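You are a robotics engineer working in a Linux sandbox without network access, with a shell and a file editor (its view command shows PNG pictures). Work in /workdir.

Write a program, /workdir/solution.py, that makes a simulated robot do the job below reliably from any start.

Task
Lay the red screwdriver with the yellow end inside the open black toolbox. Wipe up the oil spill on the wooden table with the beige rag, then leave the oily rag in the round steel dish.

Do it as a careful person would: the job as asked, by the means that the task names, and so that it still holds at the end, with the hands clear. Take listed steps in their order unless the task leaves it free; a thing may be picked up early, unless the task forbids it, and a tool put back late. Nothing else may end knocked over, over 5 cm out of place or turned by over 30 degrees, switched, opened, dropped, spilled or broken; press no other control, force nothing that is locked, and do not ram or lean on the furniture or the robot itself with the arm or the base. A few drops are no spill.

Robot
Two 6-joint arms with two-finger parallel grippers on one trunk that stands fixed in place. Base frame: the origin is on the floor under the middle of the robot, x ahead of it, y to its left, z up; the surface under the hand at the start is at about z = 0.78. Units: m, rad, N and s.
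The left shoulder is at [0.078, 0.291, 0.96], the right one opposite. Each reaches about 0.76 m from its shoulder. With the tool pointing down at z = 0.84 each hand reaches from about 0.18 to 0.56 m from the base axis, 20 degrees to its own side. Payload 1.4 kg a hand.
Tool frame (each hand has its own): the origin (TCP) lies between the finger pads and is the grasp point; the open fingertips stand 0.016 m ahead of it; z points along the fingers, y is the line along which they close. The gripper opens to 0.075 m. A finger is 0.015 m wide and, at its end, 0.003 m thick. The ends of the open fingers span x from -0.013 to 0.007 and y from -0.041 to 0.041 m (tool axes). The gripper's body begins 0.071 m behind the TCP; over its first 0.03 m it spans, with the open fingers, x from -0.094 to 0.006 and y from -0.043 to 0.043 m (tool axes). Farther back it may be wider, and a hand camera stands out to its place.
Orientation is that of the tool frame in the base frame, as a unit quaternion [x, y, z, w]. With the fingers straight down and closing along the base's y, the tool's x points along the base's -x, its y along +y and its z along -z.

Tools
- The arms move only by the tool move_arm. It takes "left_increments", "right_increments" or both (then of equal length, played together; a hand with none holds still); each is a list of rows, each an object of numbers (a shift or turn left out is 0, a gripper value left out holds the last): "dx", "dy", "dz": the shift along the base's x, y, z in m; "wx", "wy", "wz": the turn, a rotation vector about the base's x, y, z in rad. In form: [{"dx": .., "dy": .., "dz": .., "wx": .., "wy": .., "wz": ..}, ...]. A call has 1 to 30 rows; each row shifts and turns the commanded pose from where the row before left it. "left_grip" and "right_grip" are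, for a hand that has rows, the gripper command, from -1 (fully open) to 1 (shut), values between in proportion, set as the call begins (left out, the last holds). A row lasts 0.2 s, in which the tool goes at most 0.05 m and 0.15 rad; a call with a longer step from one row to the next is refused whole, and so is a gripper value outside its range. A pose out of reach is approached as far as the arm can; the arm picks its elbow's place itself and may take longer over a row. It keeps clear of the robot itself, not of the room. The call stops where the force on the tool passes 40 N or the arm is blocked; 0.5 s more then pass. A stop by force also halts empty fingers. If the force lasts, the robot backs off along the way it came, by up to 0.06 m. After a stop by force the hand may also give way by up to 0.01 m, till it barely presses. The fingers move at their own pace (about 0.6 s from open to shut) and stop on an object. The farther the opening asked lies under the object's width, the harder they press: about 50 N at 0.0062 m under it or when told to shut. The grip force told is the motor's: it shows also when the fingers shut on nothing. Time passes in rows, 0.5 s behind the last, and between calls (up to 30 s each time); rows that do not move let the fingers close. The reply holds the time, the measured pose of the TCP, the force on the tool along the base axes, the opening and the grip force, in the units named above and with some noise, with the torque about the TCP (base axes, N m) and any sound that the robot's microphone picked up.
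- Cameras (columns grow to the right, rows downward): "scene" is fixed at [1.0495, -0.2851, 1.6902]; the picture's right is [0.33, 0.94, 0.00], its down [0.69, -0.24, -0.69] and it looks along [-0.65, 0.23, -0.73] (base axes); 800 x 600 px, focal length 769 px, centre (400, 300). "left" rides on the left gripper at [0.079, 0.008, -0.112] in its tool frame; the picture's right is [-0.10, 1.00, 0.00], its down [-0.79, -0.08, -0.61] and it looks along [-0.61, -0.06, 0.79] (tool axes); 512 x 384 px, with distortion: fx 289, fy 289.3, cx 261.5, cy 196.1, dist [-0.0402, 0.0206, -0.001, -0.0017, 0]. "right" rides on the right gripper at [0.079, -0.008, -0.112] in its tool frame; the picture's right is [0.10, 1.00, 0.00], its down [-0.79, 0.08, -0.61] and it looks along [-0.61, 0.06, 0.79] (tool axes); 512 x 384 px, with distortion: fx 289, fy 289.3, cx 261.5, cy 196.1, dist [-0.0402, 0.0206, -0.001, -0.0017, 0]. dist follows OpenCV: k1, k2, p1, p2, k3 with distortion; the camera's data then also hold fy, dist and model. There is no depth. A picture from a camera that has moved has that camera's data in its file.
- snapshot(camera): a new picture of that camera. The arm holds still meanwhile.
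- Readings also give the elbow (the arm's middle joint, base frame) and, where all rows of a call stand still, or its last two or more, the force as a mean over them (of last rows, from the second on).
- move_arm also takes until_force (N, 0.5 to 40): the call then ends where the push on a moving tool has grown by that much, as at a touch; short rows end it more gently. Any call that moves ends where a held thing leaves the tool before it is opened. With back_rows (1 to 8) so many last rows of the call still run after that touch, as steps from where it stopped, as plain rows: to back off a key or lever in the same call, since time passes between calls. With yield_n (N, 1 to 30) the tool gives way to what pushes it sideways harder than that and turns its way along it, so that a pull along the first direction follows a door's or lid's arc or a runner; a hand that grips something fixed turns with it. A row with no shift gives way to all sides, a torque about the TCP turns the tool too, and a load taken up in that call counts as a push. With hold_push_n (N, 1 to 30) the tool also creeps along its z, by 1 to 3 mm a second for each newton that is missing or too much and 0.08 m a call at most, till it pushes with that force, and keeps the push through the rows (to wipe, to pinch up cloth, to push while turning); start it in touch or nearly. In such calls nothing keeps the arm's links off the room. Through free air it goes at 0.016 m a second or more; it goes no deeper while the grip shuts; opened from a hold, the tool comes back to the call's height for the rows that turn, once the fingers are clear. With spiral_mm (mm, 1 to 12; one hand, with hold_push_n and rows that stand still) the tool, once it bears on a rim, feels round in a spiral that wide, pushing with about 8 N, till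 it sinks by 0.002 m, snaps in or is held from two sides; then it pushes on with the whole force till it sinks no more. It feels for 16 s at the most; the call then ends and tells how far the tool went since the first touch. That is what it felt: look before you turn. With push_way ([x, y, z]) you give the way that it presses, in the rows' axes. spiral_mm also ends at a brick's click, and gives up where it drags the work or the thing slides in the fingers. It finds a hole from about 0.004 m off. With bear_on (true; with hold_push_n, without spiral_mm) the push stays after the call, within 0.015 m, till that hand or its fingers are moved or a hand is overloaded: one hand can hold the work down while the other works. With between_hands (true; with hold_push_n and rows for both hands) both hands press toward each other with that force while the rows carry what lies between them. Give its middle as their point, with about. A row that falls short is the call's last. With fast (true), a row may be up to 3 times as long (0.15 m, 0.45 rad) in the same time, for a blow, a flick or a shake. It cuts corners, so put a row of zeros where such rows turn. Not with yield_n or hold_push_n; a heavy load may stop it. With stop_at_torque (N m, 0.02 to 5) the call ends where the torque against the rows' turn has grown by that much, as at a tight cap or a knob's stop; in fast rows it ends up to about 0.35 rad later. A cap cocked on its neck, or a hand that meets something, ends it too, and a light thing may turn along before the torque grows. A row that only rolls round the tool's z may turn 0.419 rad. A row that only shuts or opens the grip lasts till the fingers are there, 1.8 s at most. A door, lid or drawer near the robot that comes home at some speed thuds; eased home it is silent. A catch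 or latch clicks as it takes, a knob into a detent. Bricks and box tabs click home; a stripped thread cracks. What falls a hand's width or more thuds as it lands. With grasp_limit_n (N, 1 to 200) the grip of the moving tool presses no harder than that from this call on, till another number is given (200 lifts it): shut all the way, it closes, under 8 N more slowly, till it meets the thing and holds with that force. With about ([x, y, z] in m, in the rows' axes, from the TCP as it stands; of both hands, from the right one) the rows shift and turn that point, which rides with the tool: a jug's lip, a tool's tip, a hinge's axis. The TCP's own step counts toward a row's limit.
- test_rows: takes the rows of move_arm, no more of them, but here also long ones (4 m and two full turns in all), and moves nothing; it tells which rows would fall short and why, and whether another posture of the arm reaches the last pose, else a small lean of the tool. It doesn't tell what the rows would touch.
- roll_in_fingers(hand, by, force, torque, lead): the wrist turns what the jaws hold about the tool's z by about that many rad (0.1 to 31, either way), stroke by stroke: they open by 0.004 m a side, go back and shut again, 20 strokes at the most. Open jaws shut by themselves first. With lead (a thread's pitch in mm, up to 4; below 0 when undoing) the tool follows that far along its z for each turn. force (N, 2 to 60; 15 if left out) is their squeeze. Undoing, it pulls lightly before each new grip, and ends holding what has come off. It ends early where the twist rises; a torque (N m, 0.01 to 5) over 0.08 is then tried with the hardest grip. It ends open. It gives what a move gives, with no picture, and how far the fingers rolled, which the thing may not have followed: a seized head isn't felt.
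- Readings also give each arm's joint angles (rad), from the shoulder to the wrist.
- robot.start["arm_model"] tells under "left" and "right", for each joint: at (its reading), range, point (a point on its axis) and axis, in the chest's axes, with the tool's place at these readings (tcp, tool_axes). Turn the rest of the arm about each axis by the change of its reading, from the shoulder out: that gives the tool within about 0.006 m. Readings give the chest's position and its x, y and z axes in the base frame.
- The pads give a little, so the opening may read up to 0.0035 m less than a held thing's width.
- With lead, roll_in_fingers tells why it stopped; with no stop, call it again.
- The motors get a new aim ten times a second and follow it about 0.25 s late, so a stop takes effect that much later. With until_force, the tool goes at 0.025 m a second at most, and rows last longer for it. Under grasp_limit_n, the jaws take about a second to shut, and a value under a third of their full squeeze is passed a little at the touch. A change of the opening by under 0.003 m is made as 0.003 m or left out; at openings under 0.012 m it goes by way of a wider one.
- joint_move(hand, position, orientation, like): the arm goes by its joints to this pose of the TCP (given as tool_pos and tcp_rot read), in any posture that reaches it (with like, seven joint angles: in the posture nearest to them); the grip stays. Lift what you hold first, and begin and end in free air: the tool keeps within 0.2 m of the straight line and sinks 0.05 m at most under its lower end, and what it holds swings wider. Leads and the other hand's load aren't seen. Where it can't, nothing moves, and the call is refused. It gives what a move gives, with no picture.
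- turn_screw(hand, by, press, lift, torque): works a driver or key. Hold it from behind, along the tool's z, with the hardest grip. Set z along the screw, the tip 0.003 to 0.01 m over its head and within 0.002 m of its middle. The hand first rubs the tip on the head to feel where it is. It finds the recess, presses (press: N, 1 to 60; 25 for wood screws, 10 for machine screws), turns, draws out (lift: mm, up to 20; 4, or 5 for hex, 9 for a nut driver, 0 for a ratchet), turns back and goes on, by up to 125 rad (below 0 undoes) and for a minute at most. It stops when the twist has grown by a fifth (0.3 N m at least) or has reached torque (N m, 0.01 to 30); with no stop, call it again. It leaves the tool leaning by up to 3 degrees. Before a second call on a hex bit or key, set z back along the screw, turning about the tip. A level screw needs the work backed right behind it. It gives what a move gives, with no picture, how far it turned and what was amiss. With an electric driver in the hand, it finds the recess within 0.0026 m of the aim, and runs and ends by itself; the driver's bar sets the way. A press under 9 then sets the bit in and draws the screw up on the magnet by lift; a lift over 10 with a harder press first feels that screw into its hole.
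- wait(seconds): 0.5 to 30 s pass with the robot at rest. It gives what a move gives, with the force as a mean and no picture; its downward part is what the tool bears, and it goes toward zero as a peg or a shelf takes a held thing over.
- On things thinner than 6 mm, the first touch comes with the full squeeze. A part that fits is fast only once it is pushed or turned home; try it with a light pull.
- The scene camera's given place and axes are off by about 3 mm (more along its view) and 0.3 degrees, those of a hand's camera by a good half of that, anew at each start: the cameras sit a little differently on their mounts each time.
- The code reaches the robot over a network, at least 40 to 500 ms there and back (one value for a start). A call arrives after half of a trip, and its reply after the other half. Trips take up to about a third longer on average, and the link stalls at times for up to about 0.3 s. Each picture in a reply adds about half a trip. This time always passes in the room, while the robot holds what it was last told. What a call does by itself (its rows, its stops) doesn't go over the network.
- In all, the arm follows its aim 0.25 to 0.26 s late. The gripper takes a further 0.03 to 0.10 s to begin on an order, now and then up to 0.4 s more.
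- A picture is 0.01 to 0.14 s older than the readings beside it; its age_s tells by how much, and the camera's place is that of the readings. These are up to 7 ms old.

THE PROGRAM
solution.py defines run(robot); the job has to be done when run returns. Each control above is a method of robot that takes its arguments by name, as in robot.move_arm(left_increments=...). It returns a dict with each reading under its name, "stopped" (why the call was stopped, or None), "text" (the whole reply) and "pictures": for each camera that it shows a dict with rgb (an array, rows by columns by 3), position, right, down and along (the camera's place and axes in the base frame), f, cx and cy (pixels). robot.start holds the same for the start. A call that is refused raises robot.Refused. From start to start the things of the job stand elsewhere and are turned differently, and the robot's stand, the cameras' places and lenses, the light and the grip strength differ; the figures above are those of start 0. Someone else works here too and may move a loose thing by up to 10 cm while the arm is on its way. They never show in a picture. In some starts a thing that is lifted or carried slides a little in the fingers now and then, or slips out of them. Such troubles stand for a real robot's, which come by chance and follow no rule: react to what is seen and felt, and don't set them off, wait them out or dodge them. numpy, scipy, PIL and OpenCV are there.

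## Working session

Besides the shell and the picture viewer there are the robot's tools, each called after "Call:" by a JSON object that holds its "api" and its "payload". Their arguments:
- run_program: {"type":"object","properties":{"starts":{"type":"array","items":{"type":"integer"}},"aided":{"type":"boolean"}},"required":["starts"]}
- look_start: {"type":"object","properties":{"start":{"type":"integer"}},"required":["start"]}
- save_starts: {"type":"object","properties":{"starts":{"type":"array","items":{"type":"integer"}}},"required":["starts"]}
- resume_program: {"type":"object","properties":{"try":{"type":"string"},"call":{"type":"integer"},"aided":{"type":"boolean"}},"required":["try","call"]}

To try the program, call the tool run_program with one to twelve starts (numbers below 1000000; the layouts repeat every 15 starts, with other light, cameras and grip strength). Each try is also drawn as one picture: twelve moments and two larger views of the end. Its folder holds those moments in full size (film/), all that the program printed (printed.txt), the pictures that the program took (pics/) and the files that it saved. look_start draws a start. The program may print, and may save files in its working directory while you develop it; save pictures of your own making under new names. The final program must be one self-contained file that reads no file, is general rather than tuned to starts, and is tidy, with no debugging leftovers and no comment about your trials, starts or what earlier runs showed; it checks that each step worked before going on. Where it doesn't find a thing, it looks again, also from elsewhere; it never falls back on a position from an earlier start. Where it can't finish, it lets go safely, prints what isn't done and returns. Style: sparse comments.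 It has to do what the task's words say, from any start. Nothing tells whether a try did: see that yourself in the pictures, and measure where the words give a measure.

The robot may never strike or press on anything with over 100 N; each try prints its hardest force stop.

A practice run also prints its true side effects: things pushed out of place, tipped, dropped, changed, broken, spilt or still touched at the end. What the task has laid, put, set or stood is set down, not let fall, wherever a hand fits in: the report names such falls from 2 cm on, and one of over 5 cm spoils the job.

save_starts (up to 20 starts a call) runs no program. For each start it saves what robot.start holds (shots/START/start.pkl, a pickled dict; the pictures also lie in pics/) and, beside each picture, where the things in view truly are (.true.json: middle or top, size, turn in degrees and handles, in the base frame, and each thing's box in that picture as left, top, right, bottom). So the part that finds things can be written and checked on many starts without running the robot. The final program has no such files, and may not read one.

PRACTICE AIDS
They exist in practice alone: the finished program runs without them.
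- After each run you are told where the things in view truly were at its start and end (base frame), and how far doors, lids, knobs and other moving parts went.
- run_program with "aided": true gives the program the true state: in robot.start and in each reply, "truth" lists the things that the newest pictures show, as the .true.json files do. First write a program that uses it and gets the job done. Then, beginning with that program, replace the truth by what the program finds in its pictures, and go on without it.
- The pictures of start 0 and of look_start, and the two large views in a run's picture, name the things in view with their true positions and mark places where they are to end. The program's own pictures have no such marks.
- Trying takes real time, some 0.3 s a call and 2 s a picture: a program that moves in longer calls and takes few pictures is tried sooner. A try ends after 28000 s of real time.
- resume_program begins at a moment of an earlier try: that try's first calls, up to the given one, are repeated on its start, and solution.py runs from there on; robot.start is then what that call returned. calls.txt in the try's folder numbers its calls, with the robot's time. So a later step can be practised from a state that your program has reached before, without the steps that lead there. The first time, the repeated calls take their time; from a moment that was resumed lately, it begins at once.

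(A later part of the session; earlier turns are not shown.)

Call:
{"api": "run_program", "payload": {"starts": [30,34,37,38,42,43], "aided": true}}

```text
start 30: the program ran to its end; ended at 193 s after 101 calls; force stops 0; side effects: driver insulated was dropped, not set down; insulated flat screwdriver was let fall 16 cm into its place; picture: runs/021_start30/film.png
truly, at the start (base frame, m): insulated flat screwdriver middle [0.287, -0.15, 0.792], turned 51.0 degrees; toolbox top [0.53, -0.44, 0.784], turned -180.0 degrees; rag middle [0.621, 0.143, 0.793], its own corners [[0.597, 0.082, 0.781], [0.498, 0.185, 0.794], [0.596, 0.165, 0.805], [0.755, 0.074, 0.781]], 27% lying open; parts dish top [0.274, 0.105, 0.794], turned 151.0 degrees; front-end toolbox latch middle [0.38, -0.235, 0.873], turned to 165.0 degrees (shut 0.0, open 165.0); steel parts dish middle [0.274, 0.105, 0.801], turned 151.0 degrees; small adjustable wrench middle [0.452, -0.25, 0.79], turned 90.0 degrees; large ratchet middle [0.49, -0.234, 0.798], turned -90.0 degrees; short extension bar middle [0.53, -0.215, 0.792], turned -90.0 degrees; teal flat screwdriver middle [0.555, -0.264, 0.792], turned -97.0 degrees; brown cross-head screwdriver middle [0.59, -0.265, 0.796], turned -90.0 degrees; toolbox middle [0.526, -0.44, 0.855], turned -180.0 degrees; small ratchet middle [0.624, -0.243, 0.795], turned -90.0 degrees; large adjustable wrench middle [0.518, -0.48, 0.794], turned -94.0 degrees; drill box middle [0.722, -0.222, 0.846], turned 117.0 degrees; 8 mm chrome socket middle [0.711, -0.179, 0.807], turned 92.0 degrees
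truly, at the end (base frame, m): insulated flat screwdriver middle [0.462, -0.465, 0.796], turned 90.0 degrees; toolbox top [0.53, -0.44, 0.784], turned -180.0 degrees; rag middle [0.276, 0.093, 0.818], its own corners [[0.292, 0.102, 0.807], [0.247, 0.163, 0.811], [0.277, 0.099, 0.843], [0.219, 0.064, 0.821]], 11% lying open; parts dish top [0.274, 0.105, 0.794], turned 152.0 degrees; front-end toolbox latch middle [0.38, -0.235, 0.873], turned to 165.0 degrees (shut 0.0, open 165.0); small adjustable wrench middle [0.452, -0.25, 0.79], turned 90.0 degrees; steel parts dish middle [0.274, 0.105, 0.801], turned 152.0 degrees; large ratchet middle [0.49, -0.234, 0.798], turned -90.0 degrees; toolbox middle [0.526, -0.44, 0.855], turned -180.0 degrees; short extension bar middle [0.53, -0.215, 0.792], turned -90.0 degrees; teal flat screwdriver middle [0.555, -0.264, 0.792], turned -97.0 degrees; large adjustable wrench middle [0.518, -0.48, 0.794], turned -94.0 degrees; chair-end toolbox latch middle [0.38, -0.645, 0.873], turned to 165.0 degrees (shut 0.0, open 165.0); brown cross-head screwdriver middle [0.59, -0.265, 0.796], turned -90.0 degrees; small ratchet middle [0.624, -0.243, 0.795], turned -90.0 degrees; large adjustable wrench worm middle [0.501, -0.596, 0.796], turned to 1858.1 degrees (shut 0.0, open 2555.0)
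truly, parts that move: front-end toolbox latch turns from 0 (shut) to 165 (open) degrees: 165 at the start, 165 to 165 on the way, 165 at the end; large adjustable wrench worm turns from 0 (shut) to 2555 (open) degrees: 1858.1 at the start, 1858.1 to 1858.1 on the way, 1858.1 at the end; large adjustable wrench jaw slides from 0 (shut) to 44 (open) mm: 32 at the start, 32 to 32 on the way, 32 at the end; medium adjustable wrench worm turns from 0 (shut) to 2555 (open) degrees: 1509.7 at the start, 1509.7 to 1509.7 on the way, 1509.7 at the end; medium adjustable wrench jaw slides from 0 (shut) to 35 (open) mm: 20.8 at the start, 20.8 to 20.8 on the way, 20.8 at the end; toolbox lid turns from 0 (shut) to 112 (open) degrees: 112 at the start, 112 to 112 on the way, 112 at the end; small adjustable wrench worm turns from 0 (shut) to 2555 (open) degrees: 1161.3 at the start, 1161.3 to 1161.3 on the way, 1161.3 at the end; small adjustable wrench jaw slides from 0 (shut) to 23 (open) mm: 10.7 at the start, 10.7 to 10.7 on the way, 10.7 at the end
Trying again: the right hand lost its hold.
calls 101 cpu 14

start 34: the program ran to its end; ended at 413 s after 192 calls; force stops 0; side effects: none; picture: runs/021_start34/film.png
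truly, at the start (base frame, m): insulated flat screwdriver middle [0.334, -0.306, 0.792], turned 102.0 degrees; toolbox top [0.53, -0.34, 0.784], turned -180.0 degrees; rag middle [0.621, 0.243, 0.793], its own corners [[0.597, 0.182, 0.781], [0.498, 0.285, 0.794], [0.596, 0.265, 0.805], [0.755, 0.174, 0.781]], 27% lying open; parts dish top [0.341, 0.198, 0.794], turned -14.0 degrees; front-end toolbox latch middle [0.38, -0.135, 0.873], turned to 165.0 degrees (shut 0.0, open 165.0); small adjustable wrench middle [0.452, -0.15, 0.79], turned 90.0 degrees; small adjustable wrench jaw middle [0.461, -0.07, 0.791], slid to 0.0107 (shut 0.0, open 0.023); large ratchet middle [0.49, -0.134, 0.798], turned -90.0 degrees; steel parts dish middle [0.341, 0.198, 0.801], turned -14.0 degrees; short extension bar middle [0.53, -0.115, 0.792], turned -90.0 degrees; teal flat screwdriver middle [0.555, -0.164, 0.792], turned -97.0 degrees; brown cross-head screwdriver middle [0.59, -0.165, 0.796], turned -90.0 degrees; toolbox middle [0.526, -0.34, 0.855], turned -180.0 degrees; small ratchet middle [0.624, -0.143, 0.795], turned -90.0 degrees; large adjustable wrench middle [0.518, -0.38, 0.794], turned -94.0 degrees
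truly, at the end (base frame, m): insulated flat screwdriver middle [0.467, -0.353, 0.796], turned 86.0 degrees; toolbox top [0.53, -0.34, 0.784], turned -180.0 degrees; rag middle [0.378, 0.158, 0.821], its own corners [[0.305, 0.232, 0.795], [0.366, 0.188, 0.828], [0.332, 0.181, 0.82], [0.361, 0.159, 0.781]], 13% lying open; parts dish top [0.341, 0.198, 0.794], turned -14.0 degrees; front-end toolbox latch middle [0.38, -0.135, 0.873], turned to 165.0 degrees (shut 0.0, open 165.0); steel parts dish middle [0.341, 0.198, 0.801], turned -14.0 degrees; toolbox middle [0.526, -0.34, 0.855], turned -180.0 degrees; small adjustable wrench middle [0.452, -0.15, 0.79], turned 90.0 degrees; large adjustable wrench middle [0.518, -0.38, 0.794], turned -94.0 degrees; large ratchet middle [0.49, -0.134, 0.798], turned -90.0 degrees; small adjustable wrench jaw middle [0.461, -0.07, 0.791], slid to 0.0107 (shut 0.0, open 0.023); large adjustable wrench worm middle [0.501, -0.496, 0.796], turned to 1858.1 degrees (shut 0.0, open 2555.0); large adjustable wrench jaw middle [0.479, -0.524, 0.796], slid to 0.032 (shut 0.0, open 0.044); short extension bar middle [0.53, -0.115, 0.792], turned -90.0 degrees; medium adjustable wrench middle [0.601, -0.395, 0.792], turned -93.0 degrees; teal flat screwdriver middle [0.555, -0.164, 0.792], turned -97.0 degrees
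truly, parts that move: front-end toolbox latch turns from 0 (shut) to 165 (open) degrees: 165 at the start, 165 to 165 on the way, 165 at the end; small adjustable wrench jaw slides from 0 (shut) to 23 (open) mm: 10.7 at the start, 10.7 to 10.7 on the way, 10.7 at the end; large adjustable wrench worm turns from 0 (shut) to 2555 (open) degrees: 1858.1 at the start, 1858.1 to 1858.1 on the way, 1858.1 at the end; large adjustable wrench jaw slides from 0 (shut) to 44 (open) mm: 32 at the start, 32 to 32 on the way, 32 at the end; medium adjustable wrench jaw slides from 0 (shut) to 35 (open) mm: 20.8 at the start, 20.8 to 20.8 on the way, 20.8 at the end; medium adjustable wrench worm turns from 0 (shut) to 2555 (open) degrees: 1509.7 at the start, 1509.7 to 1509.7 on the way, 1509.7 at the end; toolbox lid turns from 0 (shut) to 112 (open) degrees: 112 at the start, 112 to 112 on the way, 112 at the end; large ratchet lever turns from -25 (shut) to 25 (open) degrees: 25 at the start, 25 to 25 on the way, 25 at the end
Trying again: the right hand lost its hold.
Not done: the rag is not in the dish.
calls 192 cpu 21

start 37: the program ran to its end; ended at 409 s after 206 calls; force stops 0; side effects: none; picture: runs/021_start37/film.png
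truly, at the start (base frame, m): insulated flat screwdriver middle [0.22, -0.158, 0.792], turned 146.0 degrees; toolbox top [0.48, -0.29, 0.784], turned -180.0 degrees; rag middle [0.571, 0.293, 0.793], its own corners [[0.547, 0.232, 0.781], [0.448, 0.335, 0.794], [0.546, 0.315, 0.805], [0.705, 0.224, 0.781]], 27% lying open; parts dish top [0.234, 0.189, 0.794], turned 118.0 degrees; steel parts dish middle [0.234, 0.189, 0.801], turned 118.0 degrees; chair-end toolbox latch middle [0.33, -0.495, 0.873], turned to 165.0 degrees (shut 0.0, open 165.0); large adjustable wrench middle [0.468, -0.33, 0.794], turned -94.0 degrees; toolbox middle [0.476, -0.29, 0.855], turned -180.0 degrees; front-end toolbox latch middle [0.33, -0.085, 0.873], turned to 165.0 degrees (shut 0.0, open 165.0); large adjustable wrench jaw middle [0.429, -0.474, 0.796], slid to 0.032 (shut 0.0, open 0.044); large adjustable wrench worm middle [0.451, -0.446, 0.796], turned to 1858.1 degrees (shut 0.0, open 2555.0); large ratchet lever middle [0.453, -0.169, 0.803], turned to 25.0 degrees (shut -25.0, open 25.0); small adjustable wrench middle [0.402, -0.1, 0.79], turned 90.0 degrees; medium adjustable wrench middle [0.551, -0.345, 0.792], turned -93.0 degrees; large ratchet middle [0.44, -0.084, 0.798], turned -90.0 degrees; small adjustable wrench worm middle [0.407, -0.037, 0.79], turned to 1161.3 degrees (shut 0.0, open 2555.0)
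truly, at the end (base frame, m): insulated flat screwdriver middle [0.413, -0.296, 0.796], turned 95.0 degrees; toolbox top [0.48, -0.29, 0.784], turned -180.0 degrees; rag middle [0.224, 0.212, 0.826], its own corners [[0.219, 0.185, 0.795], [0.235, 0.256, 0.813], [0.263, 0.218, 0.795], [0.22, 0.159, 0.795]], 11% lying open; parts dish top [0.234, 0.189, 0.794], turned 118.0 degrees; chair-end toolbox latch middle [0.33, -0.495, 0.873], turned to 165.0 degrees (shut 0.0, open 165.0); steel parts dish middle [0.234, 0.189, 0.801], turned 118.0 degrees; front-end toolbox latch middle [0.33, -0.085, 0.873], turned to 165.0 degrees (shut 0.0, open 165.0); toolbox middle [0.476, -0.29, 0.855], turned -180.0 degrees; large adjustable wrench middle [0.468, -0.33, 0.794], turned -94.0 degrees; large ratchet lever middle [0.453, -0.169, 0.803], turned to 25.0 degrees (shut -25.0, open 25.0); large adjustable wrench worm middle [0.451, -0.446, 0.796], turned to 1858.1 degrees (shut 0.0, open 2555.0); large adjustable wrench jaw middle [0.429, -0.474, 0.796], slid to 0.032 (shut 0.0, open 0.044); small adjustable wrench middle [0.402, -0.1, 0.79], turned 90.0 degrees; large ratchet middle [0.44, -0.084, 0.798], turned -90.0 degrees; medium adjustable wrench middle [0.551, -0.345, 0.792], turned -93.0 degrees; medium adjustable wrench worm middle [0.538, -0.438, 0.793], turned to 1509.7 degrees (shut 0.0, open 2555.0)
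truly, parts that move: chair-end toolbox latch turns from 0 (shut) to 165 (open) degrees: 165 at the start, 165 to 165 on the way, 165 at the end; front-end toolbox latch turns from 0 (shut) to 165 (open) degrees: 165 at the start, 165 to 165 on the way, 165 at the end; large adjustable wrench jaw slides from 0 (shut) to 44 (open) mm: 32 at the start, 32 to 32 on the way, 32 at the end; large adjustable wrench worm turns from 0 (shut) to 2555 (open) degrees: 1858.1 at the start, 1858.1 to 1858.1 on the way, 1858.1 at the end; large ratchet lever turns from -25 (shut) to 25 (open) degrees: 25 at the start, 25 to 25 on the way, 25 at the end; small adjustable wrench worm turns from 0 (shut) to 2555 (open) degrees: 1161.3 at the start, 1161.3 to 1161.3 on the way, 1161.3 at the end; medium adjustable wrench jaw slides from 0 (shut) to 35 (open) mm: 20.8 at the start, 20.8 to 20.8 on the way, 20.8 at the end; medium adjustable wrench worm turns from 0 (shut) to 2555 (open) degrees: 1509.7 at the start, 1509.7 to 1509.7 on the way, 1509.7 at the end
Trying again: the right hand lost its hold.
Not done: the rag is not in the dish.
calls 206 cpu 22

start 38: the program ran to its end; ended at 166 s after 103 calls; force stops 0; side effects: none; picture: runs/021_start38/film.png
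truly, at the start (base frame, m): insulated flat screwdriver middle [0.29, -0.219, 0.792], turned -82.0 degrees; rag middle [0.621, 0.193, 0.793], its own corners [[0.597, 0.132, 0.781], [0.498, 0.235, 0.794], [0.596, 0.215, 0.805], [0.755, 0.124, 0.781]], 27% lying open; parts dish top [0.263, 0.077, 0.794], turned 92.0 degrees; front-end toolbox latch middle [0.38, -0.185, 0.873], turned to 165.0 degrees (shut 0.0, open 165.0); steel parts dish middle [0.263, 0.077, 0.801], turned 92.0 degrees; short extension bar middle [0.53, -0.165, 0.792], turned -90.0 degrees; teal flat screwdriver middle [0.555, -0.214, 0.792], turned -97.0 degrees; brown cross-head screwdriver middle [0.59, -0.215, 0.796], turned -90.0 degrees; toolbox middle [0.526, -0.39, 0.855], turned -180.0 degrees; small ratchet middle [0.624, -0.193, 0.795], turned -90.0 degrees; large adjustable wrench middle [0.518, -0.43, 0.794], turned -94.0 degrees
truly, at the end (base frame, m): insulated flat screwdriver middle [0.545, -0.43, 0.796], turned -89.0 degrees; toolbox top [0.53, -0.39, 0.784], turned -180.0 degrees; rag middle [0.25, 0.107, 0.827], its own corners [[0.215, 0.081, 0.797], [0.306, 0.085, 0.795], [0.24, 0.061, 0.795], [0.262, 0.029, 0.798]], 11% lying open; parts dish top [0.263, 0.077, 0.794], turned 92.0 degrees; front-end toolbox latch middle [0.38, -0.185, 0.873], turned to 165.0 degrees (shut 0.0, open 165.0); small adjustable wrench middle [0.452, -0.2, 0.79], turned 90.0 degrees; toolbox middle [0.526, -0.39, 0.855], turned -180.0 degrees; large ratchet middle [0.49, -0.184, 0.798], turned -90.0 degrees; steel parts dish middle [0.263, 0.077, 0.801], turned 92.0 degrees; large adjustable wrench middle [0.518, -0.43, 0.794], turned -94.0 degrees; teal flat screwdriver middle [0.555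, -0.214, 0.792], turned -97.0 degrees; large adjustable wrench worm middle [0.501, -0.546, 0.796], turned to 1858.1 degrees (shut 0.0, open 2555.0); large adjustable wrench jaw middle [0.479, -0.574, 0.796], slid to 0.032 (shut 0.0, open 0.044); brown cross-head screwdriver middle [0.59, -0.215, 0.796], turned -90.0 degrees; medium adjustable wrench middle [0.601, -0.445, 0.792], turned -93.0 degrees; small ratchet middle [0.624, -0.193, 0.795], turned -90.0 degrees
truly, parts that move: front-end toolbox latch turns from 0 (shut) to 165 (open) degrees: 165 at the start, 165 to 165 on the way, 165 at the end; chair-end toolbox latch turns from 0 (shut) to 165 (open) degrees: 165 at the start, 165 to 165 on the way, 165 at the end; large adjustable wrench worm turns from 0 (shut) to 2555 (open) degrees: 1858.1 at the start, 1858.1 to 1858.1 on the way, 1858.1 at the end; large adjustable wrench jaw slides from 0 (shut) to 44 (open) mm: 32 at the start, 32 to 32 on the way, 32 at the end; medium adjustable wrench jaw slides from 0 (shut) to 35 (open) mm: 20.8 at the start, 20.8 to 20.8 on the way, 20.8 at the end; toolbox lid turns from 0 (shut) to 112 (open) degrees: 112 at the start, 112 to 112 on the way, 112 at the end; medium adjustable wrench worm turns from 0 (shut) to 2555 (open) degrees: 1509.7 at the start, 1509.7 to 1509.7 on the way, 1509.7 at the end; large ratchet lever turns from -25 (shut) to 25 (open) degrees: 25 at the start, 25 to 25 on the way, 25 at the end
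Trying again: the right hand lost its hold.
calls 103 cpu 14

start 42: the program ran to its end; ended at 211 s after 119 calls; force stops 4, the hardest at 47 N; side effects: driver insulated is still touched; picture: runs/021_start42/film.png
truly, at the start (base frame, m): insulated flat screwdriver middle [0.184, 0.014, 0.792], turned -107.0 degrees; toolbox top [0.48, -0.29, 0.784], turned -180.0 degrees; rag middle [0.571, 0.293, 0.793], its own corners [[0.547, 0.232, 0.781], [0.448, 0.335, 0.794], [0.546, 0.315, 0.805], [0.705, 0.224, 0.781]], 27% lying open; parts dish top [0.234, 0.235, 0.794], turned -115.0 degrees; steel parts dish middle [0.234, 0.235, 0.801], turned -115.0 degrees; chair-end toolbox latch middle [0.33, -0.495, 0.873], turned to 165.0 degrees (shut 0.0, open 165.0); toolbox middle [0.476, -0.29, 0.855], turned -180.0 degrees; large adjustable wrench middle [0.468, -0.33, 0.794], turned -94.0 degrees; front-end toolbox latch middle [0.33, -0.085, 0.873], turned to 165.0 degrees (shut 0.0, open 165.0); large adjustable wrench jaw middle [0.429, -0.474, 0.796], slid to 0.032 (shut 0.0, open 0.044); large adjustable wrench worm middle [0.451, -0.446, 0.796], turned to 1858.1 degrees (shut 0.0, open 2555.0); large ratchet lever middle [0.453, -0.169, 0.803], turned to 25.0 degrees (shut -25.0, open 25.0); small adjustable wrench middle [0.402, -0.1, 0.79], turned 90.0 degrees; large ratchet middle [0.44, -0.084, 0.798], turned -90.0 degrees; small adjustable wrench worm middle [0.407, -0.037, 0.79], turned to 1161.3 degrees (shut 0.0, open 2555.0); short extension bar middle [0.48, -0.065, 0.792], turned -90.0 degrees
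truly, at the end (base frame, m): insulated flat screwdriver middle [0.165, 0.031, 0.79], turned -144.0 degrees; toolbox top [0.48, -0.29, 0.784], turned -180.0 degrees; rag middle [0.235, 0.237, 0.815], its own corners [[0.226, 0.209, 0.795], [0.174, 0.235, 0.795], [0.22, 0.261, 0.841], [0.238, 0.221, 0.795]], 10% lying open; parts dish top [0.234, 0.235, 0.794], turned -115.0 degrees; steel parts dish middle [0.234, 0.235, 0.801], turned -115.0 degrees; small adjustable wrench worm middle [0.407, -0.037, 0.79], turned to 1161.3 degrees (shut 0.0, open 2555.0); small adjustable wrench middle [0.402, -0.1, 0.79], turned 90.0 degrees; large ratchet middle [0.44, -0.084, 0.798], turned -90.0 degrees; short extension bar middle [0.48, -0.065, 0.792], turned -90.0 degrees; teal flat screwdriver middle [0.505, -0.114, 0.792], turned -97.0 degrees; large ratchet lever middle [0.453, -0.169, 0.803], turned to 25.0 degrees (shut -25.0, open 25.0); brown cross-head screwdriver middle [0.54, -0.115, 0.796], turned -90.0 degrees; toolbox middle [0.476, -0.29, 0.855], turned -180.0 degrees
truly, parts that move: chair-end toolbox latch turns from 0 (shut) to 165 (open) degrees: 165 at the start, 165 to 165 on the way, 165 at the end; front-end toolbox latch turns from 0 (shut) to 165 (open) degrees: 165 at the start, 165 to 165 on the way, 165 at the end; large adjustable wrench jaw slides from 0 (shut) to 44 (open) mm: 32 at the start, 32 to 32 on the way, 32 at the end; large adjustable wrench worm turns from 0 (shut) to 2555 (open) degrees: 1858.1 at the start, 1858.1 to 1858.1 on the way, 1858.1 at the end; large ratchet lever turns from -25 (shut) to 25 (open) degrees: 25 at the start, 25 to 25 on the way, 25 at the end; small adjustable wrench worm turns from 0 (shut) to 2555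 (open) degrees: 1161.3 at the start, 1161.3 to 1161.3 on the way, 1161.3 at the end; medium adjustable wrench jaw slides from 0 (shut) to 35 (open) mm: 20.8 at the start, 20.8 to 20.8 on the way, 20.8 at the end; medium adjustable wrench worm turns from 0 (shut) to 2555 (open) degrees: 1509.7 at the start, 1509.7 to 1509.7 on the way, 1509.7 at the end
Trying again: something is in the way under the right hand.
Trying again: something is in the way under the right hand.
Trying again: the right arm stopped: out of reach.
Trying again: something is in the way under the right hand.
Trying again: the right arm stopped: out of reach.
Trying again: something is in the way under the right hand.
Trying again: the right arm stopped: out of reach.
Trying again: the right arm stopped: stopped in row 2 (right hand): the force on the tool passed its limit at 47 N (the readings are from after the stop); the commanded pose is now the measured one.
Trying again: the right arm stopped: stopped in row 2 (right hand): the force on the tool passed its limit at 41 N (the readings are from after the stop); the commanded pose is now the measured one.
Trying again: the right arm stopped: stopped in row 4 (right hand): the force on the tool passed its limit at 45 N (the readings are from after the stop); the commanded pose is now the measured one.
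Trying again: the right arm stopped: stopped in row 4 (right hand): the force on the tool passed its limit at 44 N (the readings are from after the stop); the commanded pose is now the measured one.
Not done: the screwdriver is not in the toolbox.
Trying again: the left arm stopped: out of reach.
Trying again: the left arm stopped: out of reach.
calls 119 cpu 12

start 43: the program ran to its end; ended at 336 s after 187 calls; force stops 0; side effects: none; picture: runs/021_start43/film.png
truly, at the start (base frame, m): insulated flat screwdriver middle [0.391, -0.181, 0.792], turned -102.0 degrees; toolbox top [0.63, -0.34, 0.784], turned -180.0 degrees; rag middle [0.721, 0.244, 0.793], its own corners [[0.697, 0.182, 0.781], [0.598, 0.285, 0.794], [0.696, 0.265, 0.805], [0.855, 0.175, 0.781]], 27% lying open; parts dish top [0.422, 0.244, 0.794], turned 136.0 degrees; steel parts dish middle [0.422, 0.244, 0.801], turned 136.0 degrees; front-end toolbox latch middle [0.48, -0.135, 0.873], turned to 165.0 degrees (shut 0.0, open 165.0); small adjustable wrench middle [0.552, -0.149, 0.79], turned 90.0 degrees; large ratchet middle [0.59, -0.134, 0.798], turned -90.0 degrees; short extension bar middle [0.63, -0.115, 0.792], turned -90.0 degrees; teal flat screwdriver middle [0.655, -0.164, 0.792], turned -97.0 degrees
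truly, at the end (base frame, m): insulated flat screwdriver middle [0.558, -0.38, 0.796], turned -93.0 degrees; toolbox top [0.63, -0.34, 0.784], turned -180.0 degrees; rag middle [0.471, 0.234, 0.817], its own corners [[0.419, 0.27, 0.796], [0.424, 0.275, 0.798], [0.479, 0.267, 0.859], [0.5, 0.221, 0.781]], 14% lying open; parts dish top [0.422, 0.244, 0.794], turned 136.0 degrees; steel parts dish middle [0.422, 0.244, 0.801], turned 136.0 degrees; front-end toolbox latch middle [0.48, -0.135, 0.873], turned to 165.0 degrees (shut 0.0, open 165.0); chair-end toolbox latch middle [0.48, -0.545, 0.873], turned to 165.0 degrees (shut 0.0, open 165.0); small adjustable wrench middle [0.552, -0.149, 0.79], turned 90.0 degrees; toolbox middle [0.626, -0.34, 0.855], turned -180.0 degrees; large adjustable wrench middle [0.619, -0.379, 0.794], turned -94.0 degrees; large ratchet middle [0.59, -0.134, 0.798], turned -90.0 degrees; large adjustable wrench jaw middle [0.58, -0.524, 0.796], slid to 0.032 (shut 0.0, open 0.044); large adjustable wrench worm middle [0.601, -0.496, 0.796], turned to 1858.1 degrees (shut 0.0, open 2555.0)
truly, parts that move: front-end toolbox latch turns from 0 (shut) to 165 (open) degrees: 165 at the start, 165 to 165 on the way, 165 at the end; chair-end toolbox latch turns from 0 (shut) to 165 (open) degrees: 165 at the start, 165 to 165 on the way, 165 at the end; large adjustable wrench jaw slides from 0 (shut) to 44 (open) mm: 32 at the start, 32 to 32 on the way, 32 at the end; large adjustable wrench worm turns from 0 (shut) to 2555 (open) degrees: 1858.1 at the start, 1858.1 to 1858.1 on the way, 1858.1 at the end; medium adjustable wrench worm turns from 0 (shut) to 2555 (open) degrees: 1509.7 at the start, 1509.7 to 1509.7 on the way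, 1509.7 at the end; medium adjustable wrench jaw slides from 0 (shut) to 35 (open) mm: 20.8 at the start, 20.8 to 20.8 on the way, 20.8 at the end; toolbox lid turns from 0 (shut) to 112 (open) degrees: 112 at the start, 112 to 112 on the way, 112 at the end; small adjustable wrench worm turns from 0 (shut) to 2555 (open) degrees: 1161.3 at the start, 1161.3 to 1161.3 on the way, 1161.3 at the end
Trying again: the right hand lost its hold.
Trying again: the left arm stopped: out of reach.
Not done: the rag is not in the dish.
calls 187 cpu 21
```

```bash
cd /workdir; cat build.sh; wc -l src/*.py; cat src/p1.py src/p3.py
```

```text
#!/bin/bash
# build.sh [extra files]: concatenates src/p1..p4 (+ extras) into solution.py
cd /workdir; cat src/p1.py src/p2.py src/p3.py src/p4.py $(for x in "$@"; do echo src/$x.py; done) > solution.py; python3 -m py_compile solution.py
   53 src/dbg.py
    1 src/only1.py
  217 src/p1.py
  317 src/p2.py
  214 src/p3.py
  369 src/p4.py
   35 src/x1.py
   28 src/x2.py
   19 src/x3.py
   72 src/x_base.py
   22 src/xf.py
   13 src/xr.py
 1360 total
"""Lay the red screwdriver in the toolbox, wipe up the oil, leave the rag in the dish."""
from collections import namedtuple
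from itertools import chain, product

import cv2
import numpy as np
from scipy import ndimage
from scipy.spatial import ConvexHull
from scipy.spatial.transform import Rotation

TABLE = 0.78
TRAVEL = 1.0
CARRY = 0.975
HOVER = 0.065
PRESS = 0.005
TOUCH = 26
TIP = 0.016
FULL_OPEN = 0.075
STAND_FRONT = 0.16

BOX_RIM = np.array([0.14, 0.335])
BOX_FOOT = np.array([0.12, 0.317])
BOX_TOP = TABLE + 0.15
BOX_FLOOR = TABLE + 0.004
DISH_RADIUS = 0.073
DISH_TOP = TABLE + 0.042
DISH_FLOOR = TABLE + 0.014
DRIVER_AXIS = TABLE + 0.012
DRIVER_SPAN = np.linspace(-0.04, 0.11, 6)
DRIVER_WIDTH = 0.027
RAG_LEVEL = TABLE + 0.018
RAG_MIDDLE = np.array([0.007, 0.0, -0.002])

SIDE = {"left": 1, "right": -1}
ROW_KEYS = ("dx", "dy", "dz", "wx", "wy", "wz")
UP = np.array([0.0, 0.0, 1.0])
DOWN = np.diag([-1.0, 1.0, -1.0])
NO_LOAD = np.zeros((0, 3))
STILL = np.zeros((1, 3))
UPPER_ARM, FOREARM, FOREARM_KINK = 0.264, 0.2522, 0.2402
JOINT_RANGE = np.array([[-2.5, 2.5], [-1.53, 2.05], [0.45, 3.05],
                        [-1.535, 1.535], [0.04, 3.1], [-2.059, 2.059]])

Box = namedtuple("Box", "centre yaw")
Dish = namedtuple("Dish", "centre")
Driver = namedtuple("Driver", "centre axis")
Patch = namedtuple("Patch", "centre points area whole")


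# Geometry. A pose is (x, y, z, lean about x, lean about y, yaw) of a downward tool.

def norm(v):
    return np.linalg.norm(v, axis=-1)


def unit(v):
    return v / norm(v)[..., None]


def heading(angle):
    return np.stack([np.cos(angle), np.sin(angle)], -1)


def plane_turn(angle):
    return np.array([heading(angle), heading(angle + np.pi / 2)]).T


def at_height(xy, z):
    xy = np.asarray(xy, float)[..., :2]
    return np.concatenate([xy, np.full(xy.shape[:-1] + (1,), z)], -1)


def turn(vectors):
    vectors = np.asarray(vectors, float)
    return Rotation.from_rotvec(vectors.reshape(-1, 3)).as_matrix().reshape(vectors.shape + (3,))


def axes_of(pose):
    return turn(pose[..., 3:] * [1, 1, 0]) @ turn(pose[..., 3:] * UP) @ DOWN


def pose_of(place, axes):
    back = -axes[..., 2]
    lean = np.cross(UP, back) / np.sinc(np.arccos(np.clip(back[..., 2:], -1, 1)) / np.pi)
    rest = turn(-lean) @ axes @ DOWN
    yaw = np.arctan2(rest[..., 1, :1], rest[..., 0, :1])
    return np.concatenate([np.broadcast_to(place, lean.shape), lean[..., :2], yaw], -1)


def upright(xy, z, yaw):
    return np.array([xy[0], xy[1], z, 0.0, 0.0, yaw])


def shifted(pose, shift):
    shift = np.asarray(shift, float)
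    return pose + np.concatenate([shift, np.zeros_like(shift)], -1)


def shoulder(hand):
    return np.array([0.06, 0.3 * SIDE[hand], 0.96])


def bearing(hand, place):
    away = np.asarray(place)[..., :2] - shoulder(hand)[:2]
    return np.arctan2(away[..., 1], away[..., 0])


def posture(hand, pose):
    """Room to the joint limits (rad), and the places of shoulder, elbow and wrist parts."""
    x, y, z = np.moveaxis(axes_of(pose), -1, 0)
    wrist = pose[..., :3] - 0.1663 * z - 0.044 * x
    swing = bearing(hand, wrist)
    out = at_height(heading(swing), 0)
    across = np.cross(UP, out)
    pitch = np.arctan2(-z[..., 2], (z * out).sum(-1))
    link = np.cos(pitch)[..., None] * out - np.sin(pitch)[..., None] * UP
    motor = np.cross(link, across)
    root = shoulder(hand) + 0.02 * out
    knuckle = wrist - 0.074 * link
    far, high = ((knuckle - root) * out).sum(-1), (knuckle - root)[..., 2]
    fold = (far ** 2 + high ** 2 - UPPER_ARM ** 2 - FOREARM ** 2) / (2 * UPPER_ARM * FOREARM)
    bend = np.arccos(np.clip(fold, -1, 1))
    lift = np.arctan2(far, high) - np.arctan2(np.sin(bend), UPPER_ARM / FOREARM + np.cos(bend))
    joints = np.stack([swing, lift, bend + FOREARM_KINK,
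                       pitch - lift - bend - FOREARM_KINK + np.pi / 2,
                       np.arccos((z * across).sum(-1)),
                       np.arctan2((y * motor).sum(-1), -(x * motor).sum(-1))], -1)
    room = np.minimum(joints - JOINT_RANGE[:, 0], JOINT_RANGE[:, 1] - joints).min(-1)
    elbow = root + UPPER_ARM * (np.sin(lift)[..., None] * out + np.cos(lift)[..., None] * UP)
    return room, (root, elbow, knuckle, wrist, wrist + 0.07 * motor)


def reachable(hand, pose):
    return (posture(hand, pose)[0] > 0.06) & (np.abs(pose[..., 5] - bearing(hand, pose)) < 2.6)


def leaned(hand, pose):
    """The pose, with the fingers leaned outward just as far as reaching it takes."""
    step = np.zeros_like(pose)
    step[..., 3:5] = heading(bearing(hand, pose) - np.pi / 2)
    amounts = np.arange(0, 1.1, 0.02)
    room = posture(hand, pose[..., None, :] + amounts[:, None] * step[..., None, :])[0]
    return pose + amounts[np.minimum(room, 0.061).argmax(-1)][..., None] * step


def finger_outline(width, side):
    levels = [(TIP, 0.007, -0.013, 0.004), (-0.022, 0.007, -0.04, 0.013),
              (-0.058, 0.008, -0.094, 0.025), (-0.072, 0.008, -0.094, 0.025)]
    return np.array([[x, side * (width / 2 + y), z] for z, front, back, thick in levels
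                     for x in (front, (front + back) / 2, back) for y in (0, thick)])


PALM = np.array(list(product((0.006, -0.044, -0.094), (-0.043, 0.043), (-0.066, -0.1))))
HAND_CAMERA = np.array([0.086, 0.0, -0.121])


def to_base(pose, points):
    return pose[..., None, :3] + points @ np.swapaxes(axes_of(pose), -1, -2)


def grounded(pose, width, level):
    """The pose slid along the fingers till their lowest corner presses lightly on the level."""
    tips = np.vstack([finger_outline(width, side)[:6] for side in (-1, 1)])
    height = to_base(pose, tips)[..., 2].min(-1, keepdims=True) - level
    along = axes_of(pose)[..., 2]
    return shifted(pose, -along * height / along[..., 2:] - PRESS * UP)


def to_block(points, low, high):
    gap = np.maximum(np.subtract(low, points), np.subtract(points, high))
    return norm(np.maximum(gap, 0)) + np.minimum(gap.max(-1), 0)


def to_ring(points, xy, inner, outer, top):
    section = np.stack([norm(points[..., :2] - xy[:2]), points[..., 2]], -1)
    return to_block(section, (inner, 0), (outer, top))


def in_box(box, points):
    return (np.asarray(points)[..., :2] - box.centre) @ plane_turn(box.yaw)


def from_box(box, points):
    return box.centre + np.asarray(points) @ plane_turn(box.yaw).T


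def to_box(box, points):
    """Distance to the toolbox's walls, latches and open lid."""
    local = np.concatenate([in_box(box, points), points[..., 2:]], -1)
    local[..., 1] = np.abs(local[..., 1])
    depth = BOX_TOP - local[..., 2]
    inner = BOX_RIM - 0.011 - 0.1 * np.maximum(depth, 0)[..., None]
    inside = (inner - np.abs(local[..., :2])).min(-1)
    walls = np.where(inside > 0, np.hypot(inside, np.minimum(depth, 0)),
                     to_block(local, (-BOX_RIM[0], -1, 0), (*BOX_RIM, BOX_TOP)))
    latch = to_block(local, (-0.158, 0.165, BOX_TOP - 0.085), (-0.135, 0.245, BOX_TOP - 0.025))
    lid = to_block(local, (BOX_RIM[0], -1, 0), (0.36, BOX_RIM[1], BOX_TOP + 0.27))
    return np.minimum(walls, np.minimum(latch, lid))


def clearance(hand, pose, width, load, box, dish):
    """Least distance from hand, load and forearm to the robot's stand, the box and the dish."""
    fingers = np.vstack([finger_outline(width, side)[1::2] for side in (-1, 1)] + [PALM])
    stalk = np.linspace([-0.044, 0, -0.11], HAND_CAMERA, 5)
    _, (_, elbow, knuckle, wrist, motor) = posture(hand, pose)
    links = np.stack([wrist, motor, knuckle, (2 * knuckle + elbow) / 3], -2)
    points = np.concatenate([to_base(pose, np.vstack([fingers, load, stalk])), links], -2)
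    radii = np.r_[np.zeros(len(fingers)), np.full(len(load), 0.008),
                  0.03, 0.01, 0.01, 0.01, 0.024, 0.033, 0.04, 0.04, 0.03]
    gaps = [to_block(points, (-0.1, -0.44, 0), (STAND_FRONT, 0.44, 0.85)),
            to_ring(points, shoulder(hand), -1, 0.05, 1.0)]
    if box is not None:
        gaps.append(to_box(box, points))
    if dish is not None:
        gaps.append(to_ring(points, dish.centre, 0.06, DISH_RADIUS, DISH_TOP))
    camera_height = points[..., -5, 2] - radii[-5] - TABLE
    return np.minimum((np.min(gaps, 0) - radii).min(-1), camera_height)


# Motion. The joints are soft, so a touch is made by aiming a little beyond the surface.

class Trouble(Exception):
    """A step went wrong and may be tried again."""


class Stopped(Trouble):
    """An arm halted short of its goal."""


def spaced(path, stride):
    """The path, cut into steps that one row can take."""
    steps = np.diff(path, axis=0)
    effort = np.maximum(norm(steps[:, :3]) / stride, norm(steps[:, 3:]) / 0.115) + 1e-9
    rows = np.r_[0, np.cumsum(effort)]
    marks = np.linspace(0, rows[-1], int(rows[-1]) + 2)
    return np.stack([np.interp(marks, rows, column) for column in path.T], -1)


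def crowding(gap):
    return np.where(gap > -0.003, 10 * ramp(gap, 0.035, -0.003) ** 2, np.inf)


def aimed(hand, targets, focus, swerves):
    """Poses, with their costs, that bring a point of the tool frame onto one of the targets."""
    index, lean, swerve = np.array(list(product(range(len(targets)), np.arange(-0.3, 0.8, 0.04),
                                                swerves))).T
    targets = np.asarray(targets)[index.astype(int)]
    out = bearing(hand, targets)
    poses = np.column_stack([targets, lean[:, None] * heading(out - np.pi / 2), out + swerve])
    return shifted(poses, -axes_of(poses) @ focus), 3 * np.abs(lean) + np.abs(swerve)


def astride(centres, alongs, pitches):
    """Poses, with their costs, whose fingers close across a level rod at one of the centres."""
    centre, along, pitch, roll = map(np.array, zip(*product(centres, alongs, pitches,
                                                            np.linspace(-0.42, 0.42, 13))))
    along = at_height(along, 0)
    across = np.cross(along, UP)
    plumb = np.stack([along, across, np.broadcast_to(-UP, along.shape)], -1)
    axes = turn(roll[:, None] * along) @ turn(pitch[:, None] * across) @ plumb
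    return pose_of(at_height(centre, DRIVER_AXIS), axes), 5 * pitch ** 2 + 25 * roll ** 2


class Hand:
    def __init__(self, rig, name):
        self.rig, self.name = rig, name
        self.aim = self.pose
        self.load = NO_LOAD
        self.chosen = self.taken_at = None
        self.least = 0
        self.shunned = []

    @property
    def pose(self):
        state = self.rig.state
        axes = Rotation.from_quat(state[f"{self.name}_tcp_rot"]).as_matrix()
        return pose_of(np.array(state[f"{self.name}_tool_pos"]), axes)

    @property
    def width(self):
        return self.rig.state[f"{self.name}_grip_width"]

    @property
    def holding(self):
        return self.taken_at is not None

    def gap(self, poses, width, load):
        return clearance(self.name, poses, width, load, self.rig.box, self.rig.dish)

    def play(self, path, width=None, **order):
        axes = axes_of(path)
        turns = Rotation.from_matrix(axes[1:] @ np.swapaxes(axes[:-1], 1, 2)).as_rotvec()
        steps = np.hstack([np.diff(path[:, :3], axis=0), turns]).tolist()
        order[f"{self.name}_increments"] = [dict(zip(ROW_KEYS, step)) for step in steps]
        if width is not None:
            order[f"{self.name}_grip"] = float(np.clip(1 - 2 * width / FULL_OPEN, -1, 1))
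        reply = self.rig.state = self.rig.robot.move_arm(**order)
        stop = reply["stopped"] or ("out of reach" in reply["text"] and "out of reach")
        self.aim = self.pose if stop else path[-1]
        if self.holding and self.width < self.least:
            self.load, self.taken_at, self.chosen = NO_LOAD, None, None
            raise Trouble(f"the {self.name} hand lost its hold")
        if stop:
            raise Stopped(f"the {self.name} arm stopped: {stop}")

    def follow(self, poses, stride=0.035, **order):
        path = spaced(np.vstack([self.aim, poses]), stride)
        for first in range(0, len(path) - 1, 30):
            self.play(path[first:first + 31], **order)

    def touch_down(self, pose, slack):
        """Lower the hand gently; a touch counts as arrival if it comes near enough to the pose."""
        try:
            self.follow(pose, 0.005, until_force=TOUCH)
        except Stopped:
            pass
        if self.pose[2] > pose[2] + slack:
            raise Trouble(f"something is in the way under the {self.name} hand")

    def grip(self, width):
        self.play(np.tile(self.aim, (5, 1)), width)

    def above(self, pose, height=HOVER):
        return leaned(self.name, shifted(pose, height * UP))

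    def choose(self, poses, cost, width, load=NO_LOAD, sweep=STILL):
        """The cheapest pose that the arm can come down to and sweep about from with room."""
        cost = cost + 0.4 * np.abs(poses[:, 5] - self.aim[5])
        for pose in self.shunned:
            cost += 3 * ramp(norm((poses - pose) * [10, 10, 10, 1, 1, 1]), 0.4, 0)
        fit = reachable(self.name, shifted(poses[:, None], sweep)).all(1)
        poses, cost = poses[fit], cost[fit]
        if fit.any():
            cost = cost + crowding(self.gap(shifted(poses[:, None], sweep), width, load).min(1))
            best = np.argsort(cost)[:150]
            poses, above = poses[best], self.above(poses[best])
            cost = cost[best] + crowding(self.gap(above, width, load))
            cost[~reachable(self.name, above)] += 20
        if not np.isfinite(cost).any():
            raise Trouble(f"the {self.name} hand has no room there")
        self.chosen = poses[cost.argmin()]
        return self.chosen

    def eased(self, corners, width):
        """The way through the corners, bent away from what stands near, and the room it lacks."""
        nominal = spaced(np.array(corners), 0.012)
        count = np.arange(len(nominal))
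        taper = ramp(np.minimum(count, count[::-1]), 0, 3)[:, None]
        first, last = self.gap(nominal[[0, -1]], width, self.load)
        wanted = np.minimum(0.035, np.minimum(first + 0.003 * count, last + 0.003 * count[::-1]))
        probes = 0.006 * np.vstack([np.eye(3), -np.eye(3)])
        shift = np.zeros((len(nominal), 3))
        for _ in range(20):
            path = leaned(self.name, shifted(nominal, shift))
            lack = np.maximum(wanted - self.gap(path, width, self.load), 0)
            if lack.max() < 0.003:
                break
            gaps = self.gap(shifted(path[:, None], probes), width, self.load)
            push = lack[:, None] * (gaps[:, :3] - gaps[:, 3:]) / 0.012
            shift = np.clip(shift + taper * ndimage.gaussian_filter1d(push, 1.5, 0), -0.06, 0.06)
        return path, lack.max()

    def travel(self, goal, width=None):
        """Rise off the table and go to the goal, directly or else over everything."""
        if self.aim[2] < TABLE + HOVER:
            self.follow(self.above(self.aim), 0.02)
        goal = leaned(self.name, goal)
        widest = max(self.width, width or 0)
        ways = [self.eased([self.aim, goal], widest)]
        for height in (TRAVEL - 0.02, TRAVEL + 0.03):
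            if ways[-1][1] > 0.005:
                tops = [shifted(end, (height - end[2]) * UP) for end in (self.aim, goal)]
                ways.append(self.eased([self.aim, *tops, goal], widest))
        path, lack = min(ways, key=lambda way: way[1])
        if lack > 0.025:
            raise Trouble(f"the {self.name} hand has no free way")
        self.follow(path, width=width)
        if norm(self.pose[:3] - goal[:3]) > 0.015:
            self.aim = self.pose
            self.follow(goal)

    def hop(self, goal):
        self.travel(self.above(self.aim, max(goal[2] - self.aim[2], 0)))
        self.travel(goal)

    def slide_clear(self, low, high):
        """Shift the hand, between these bounds, to where it and its load have room."""
        shifts = lattice(low, high, 0.015).reshape(-1, 3)
        poses = leaned(self.name, shifted(self.aim, shifts[:, None] * [[0.6], [1.0]]))
        room = np.minimum(self.gap(poses, self.width, self.load), 0.025).sum(1)
        self.follow(poses[(room - 0.1 * norm(shifts[:, :2])).argmax()], 0.03)

    def unfold(self):
        if self.gap(self.aim, self.width, NO_LOAD) < 0.005:
            self.slide_clear((0, -0.045, 0), (0.06, 0.045, 0.03))

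    def viewpoint(self, place, distance):
        """A pose from which the hand's camera has a free line of sight to the place."""
        sight = HAND_CAMERA + np.linspace(0.1, 1, 10)[:, None] * distance * [-0.39, 0, 0.92]
        poses, cost = aimed(self.name, [at_height(place, RAG_LEVEL)], sight[-1],
                            np.linspace(-1.8, 1.8, 13))
        return self.choose(poses, cost, FULL_OPEN, sight[:-2])

    def take(self, pose, least, most):
        """Shut the fingers and check that something of the right thickness is between them."""
        self.grip(0)
        if not least < self.width < most:
            self.release()
            raise Trouble(f"the {self.name} hand missed its hold")
        self.taken_at, self.least = pose, 0.6 * least

    def release(self):
        self.load, self.taken_at = NO_LOAD, None
        self.grip(max(self.width + 0.014, 0.04))


class Rig:
    """The robot, its latest readings and the things that its arms keep clear of."""

    def __init__(self, robot):
        self.robot, self.state = robot, robot.start
        self.box = self.dish = None
        self.wood_colours = {camera: [] for camera in ("scene", *SIDE)}
        self.left, self.right = Hand(self, "left"), Hand(self, "right")

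    def view(self, camera, reply):
        hands = {hand.name: (hand.pose, hand.width, hand.load) for hand in (self.left, self.right)}
        return View(camera, reply["pictures"][camera], hands, self.wood_colours[camera])

    def look(self, camera):
        return self.view(camera, self.robot.snapshot(camera=camera))
```

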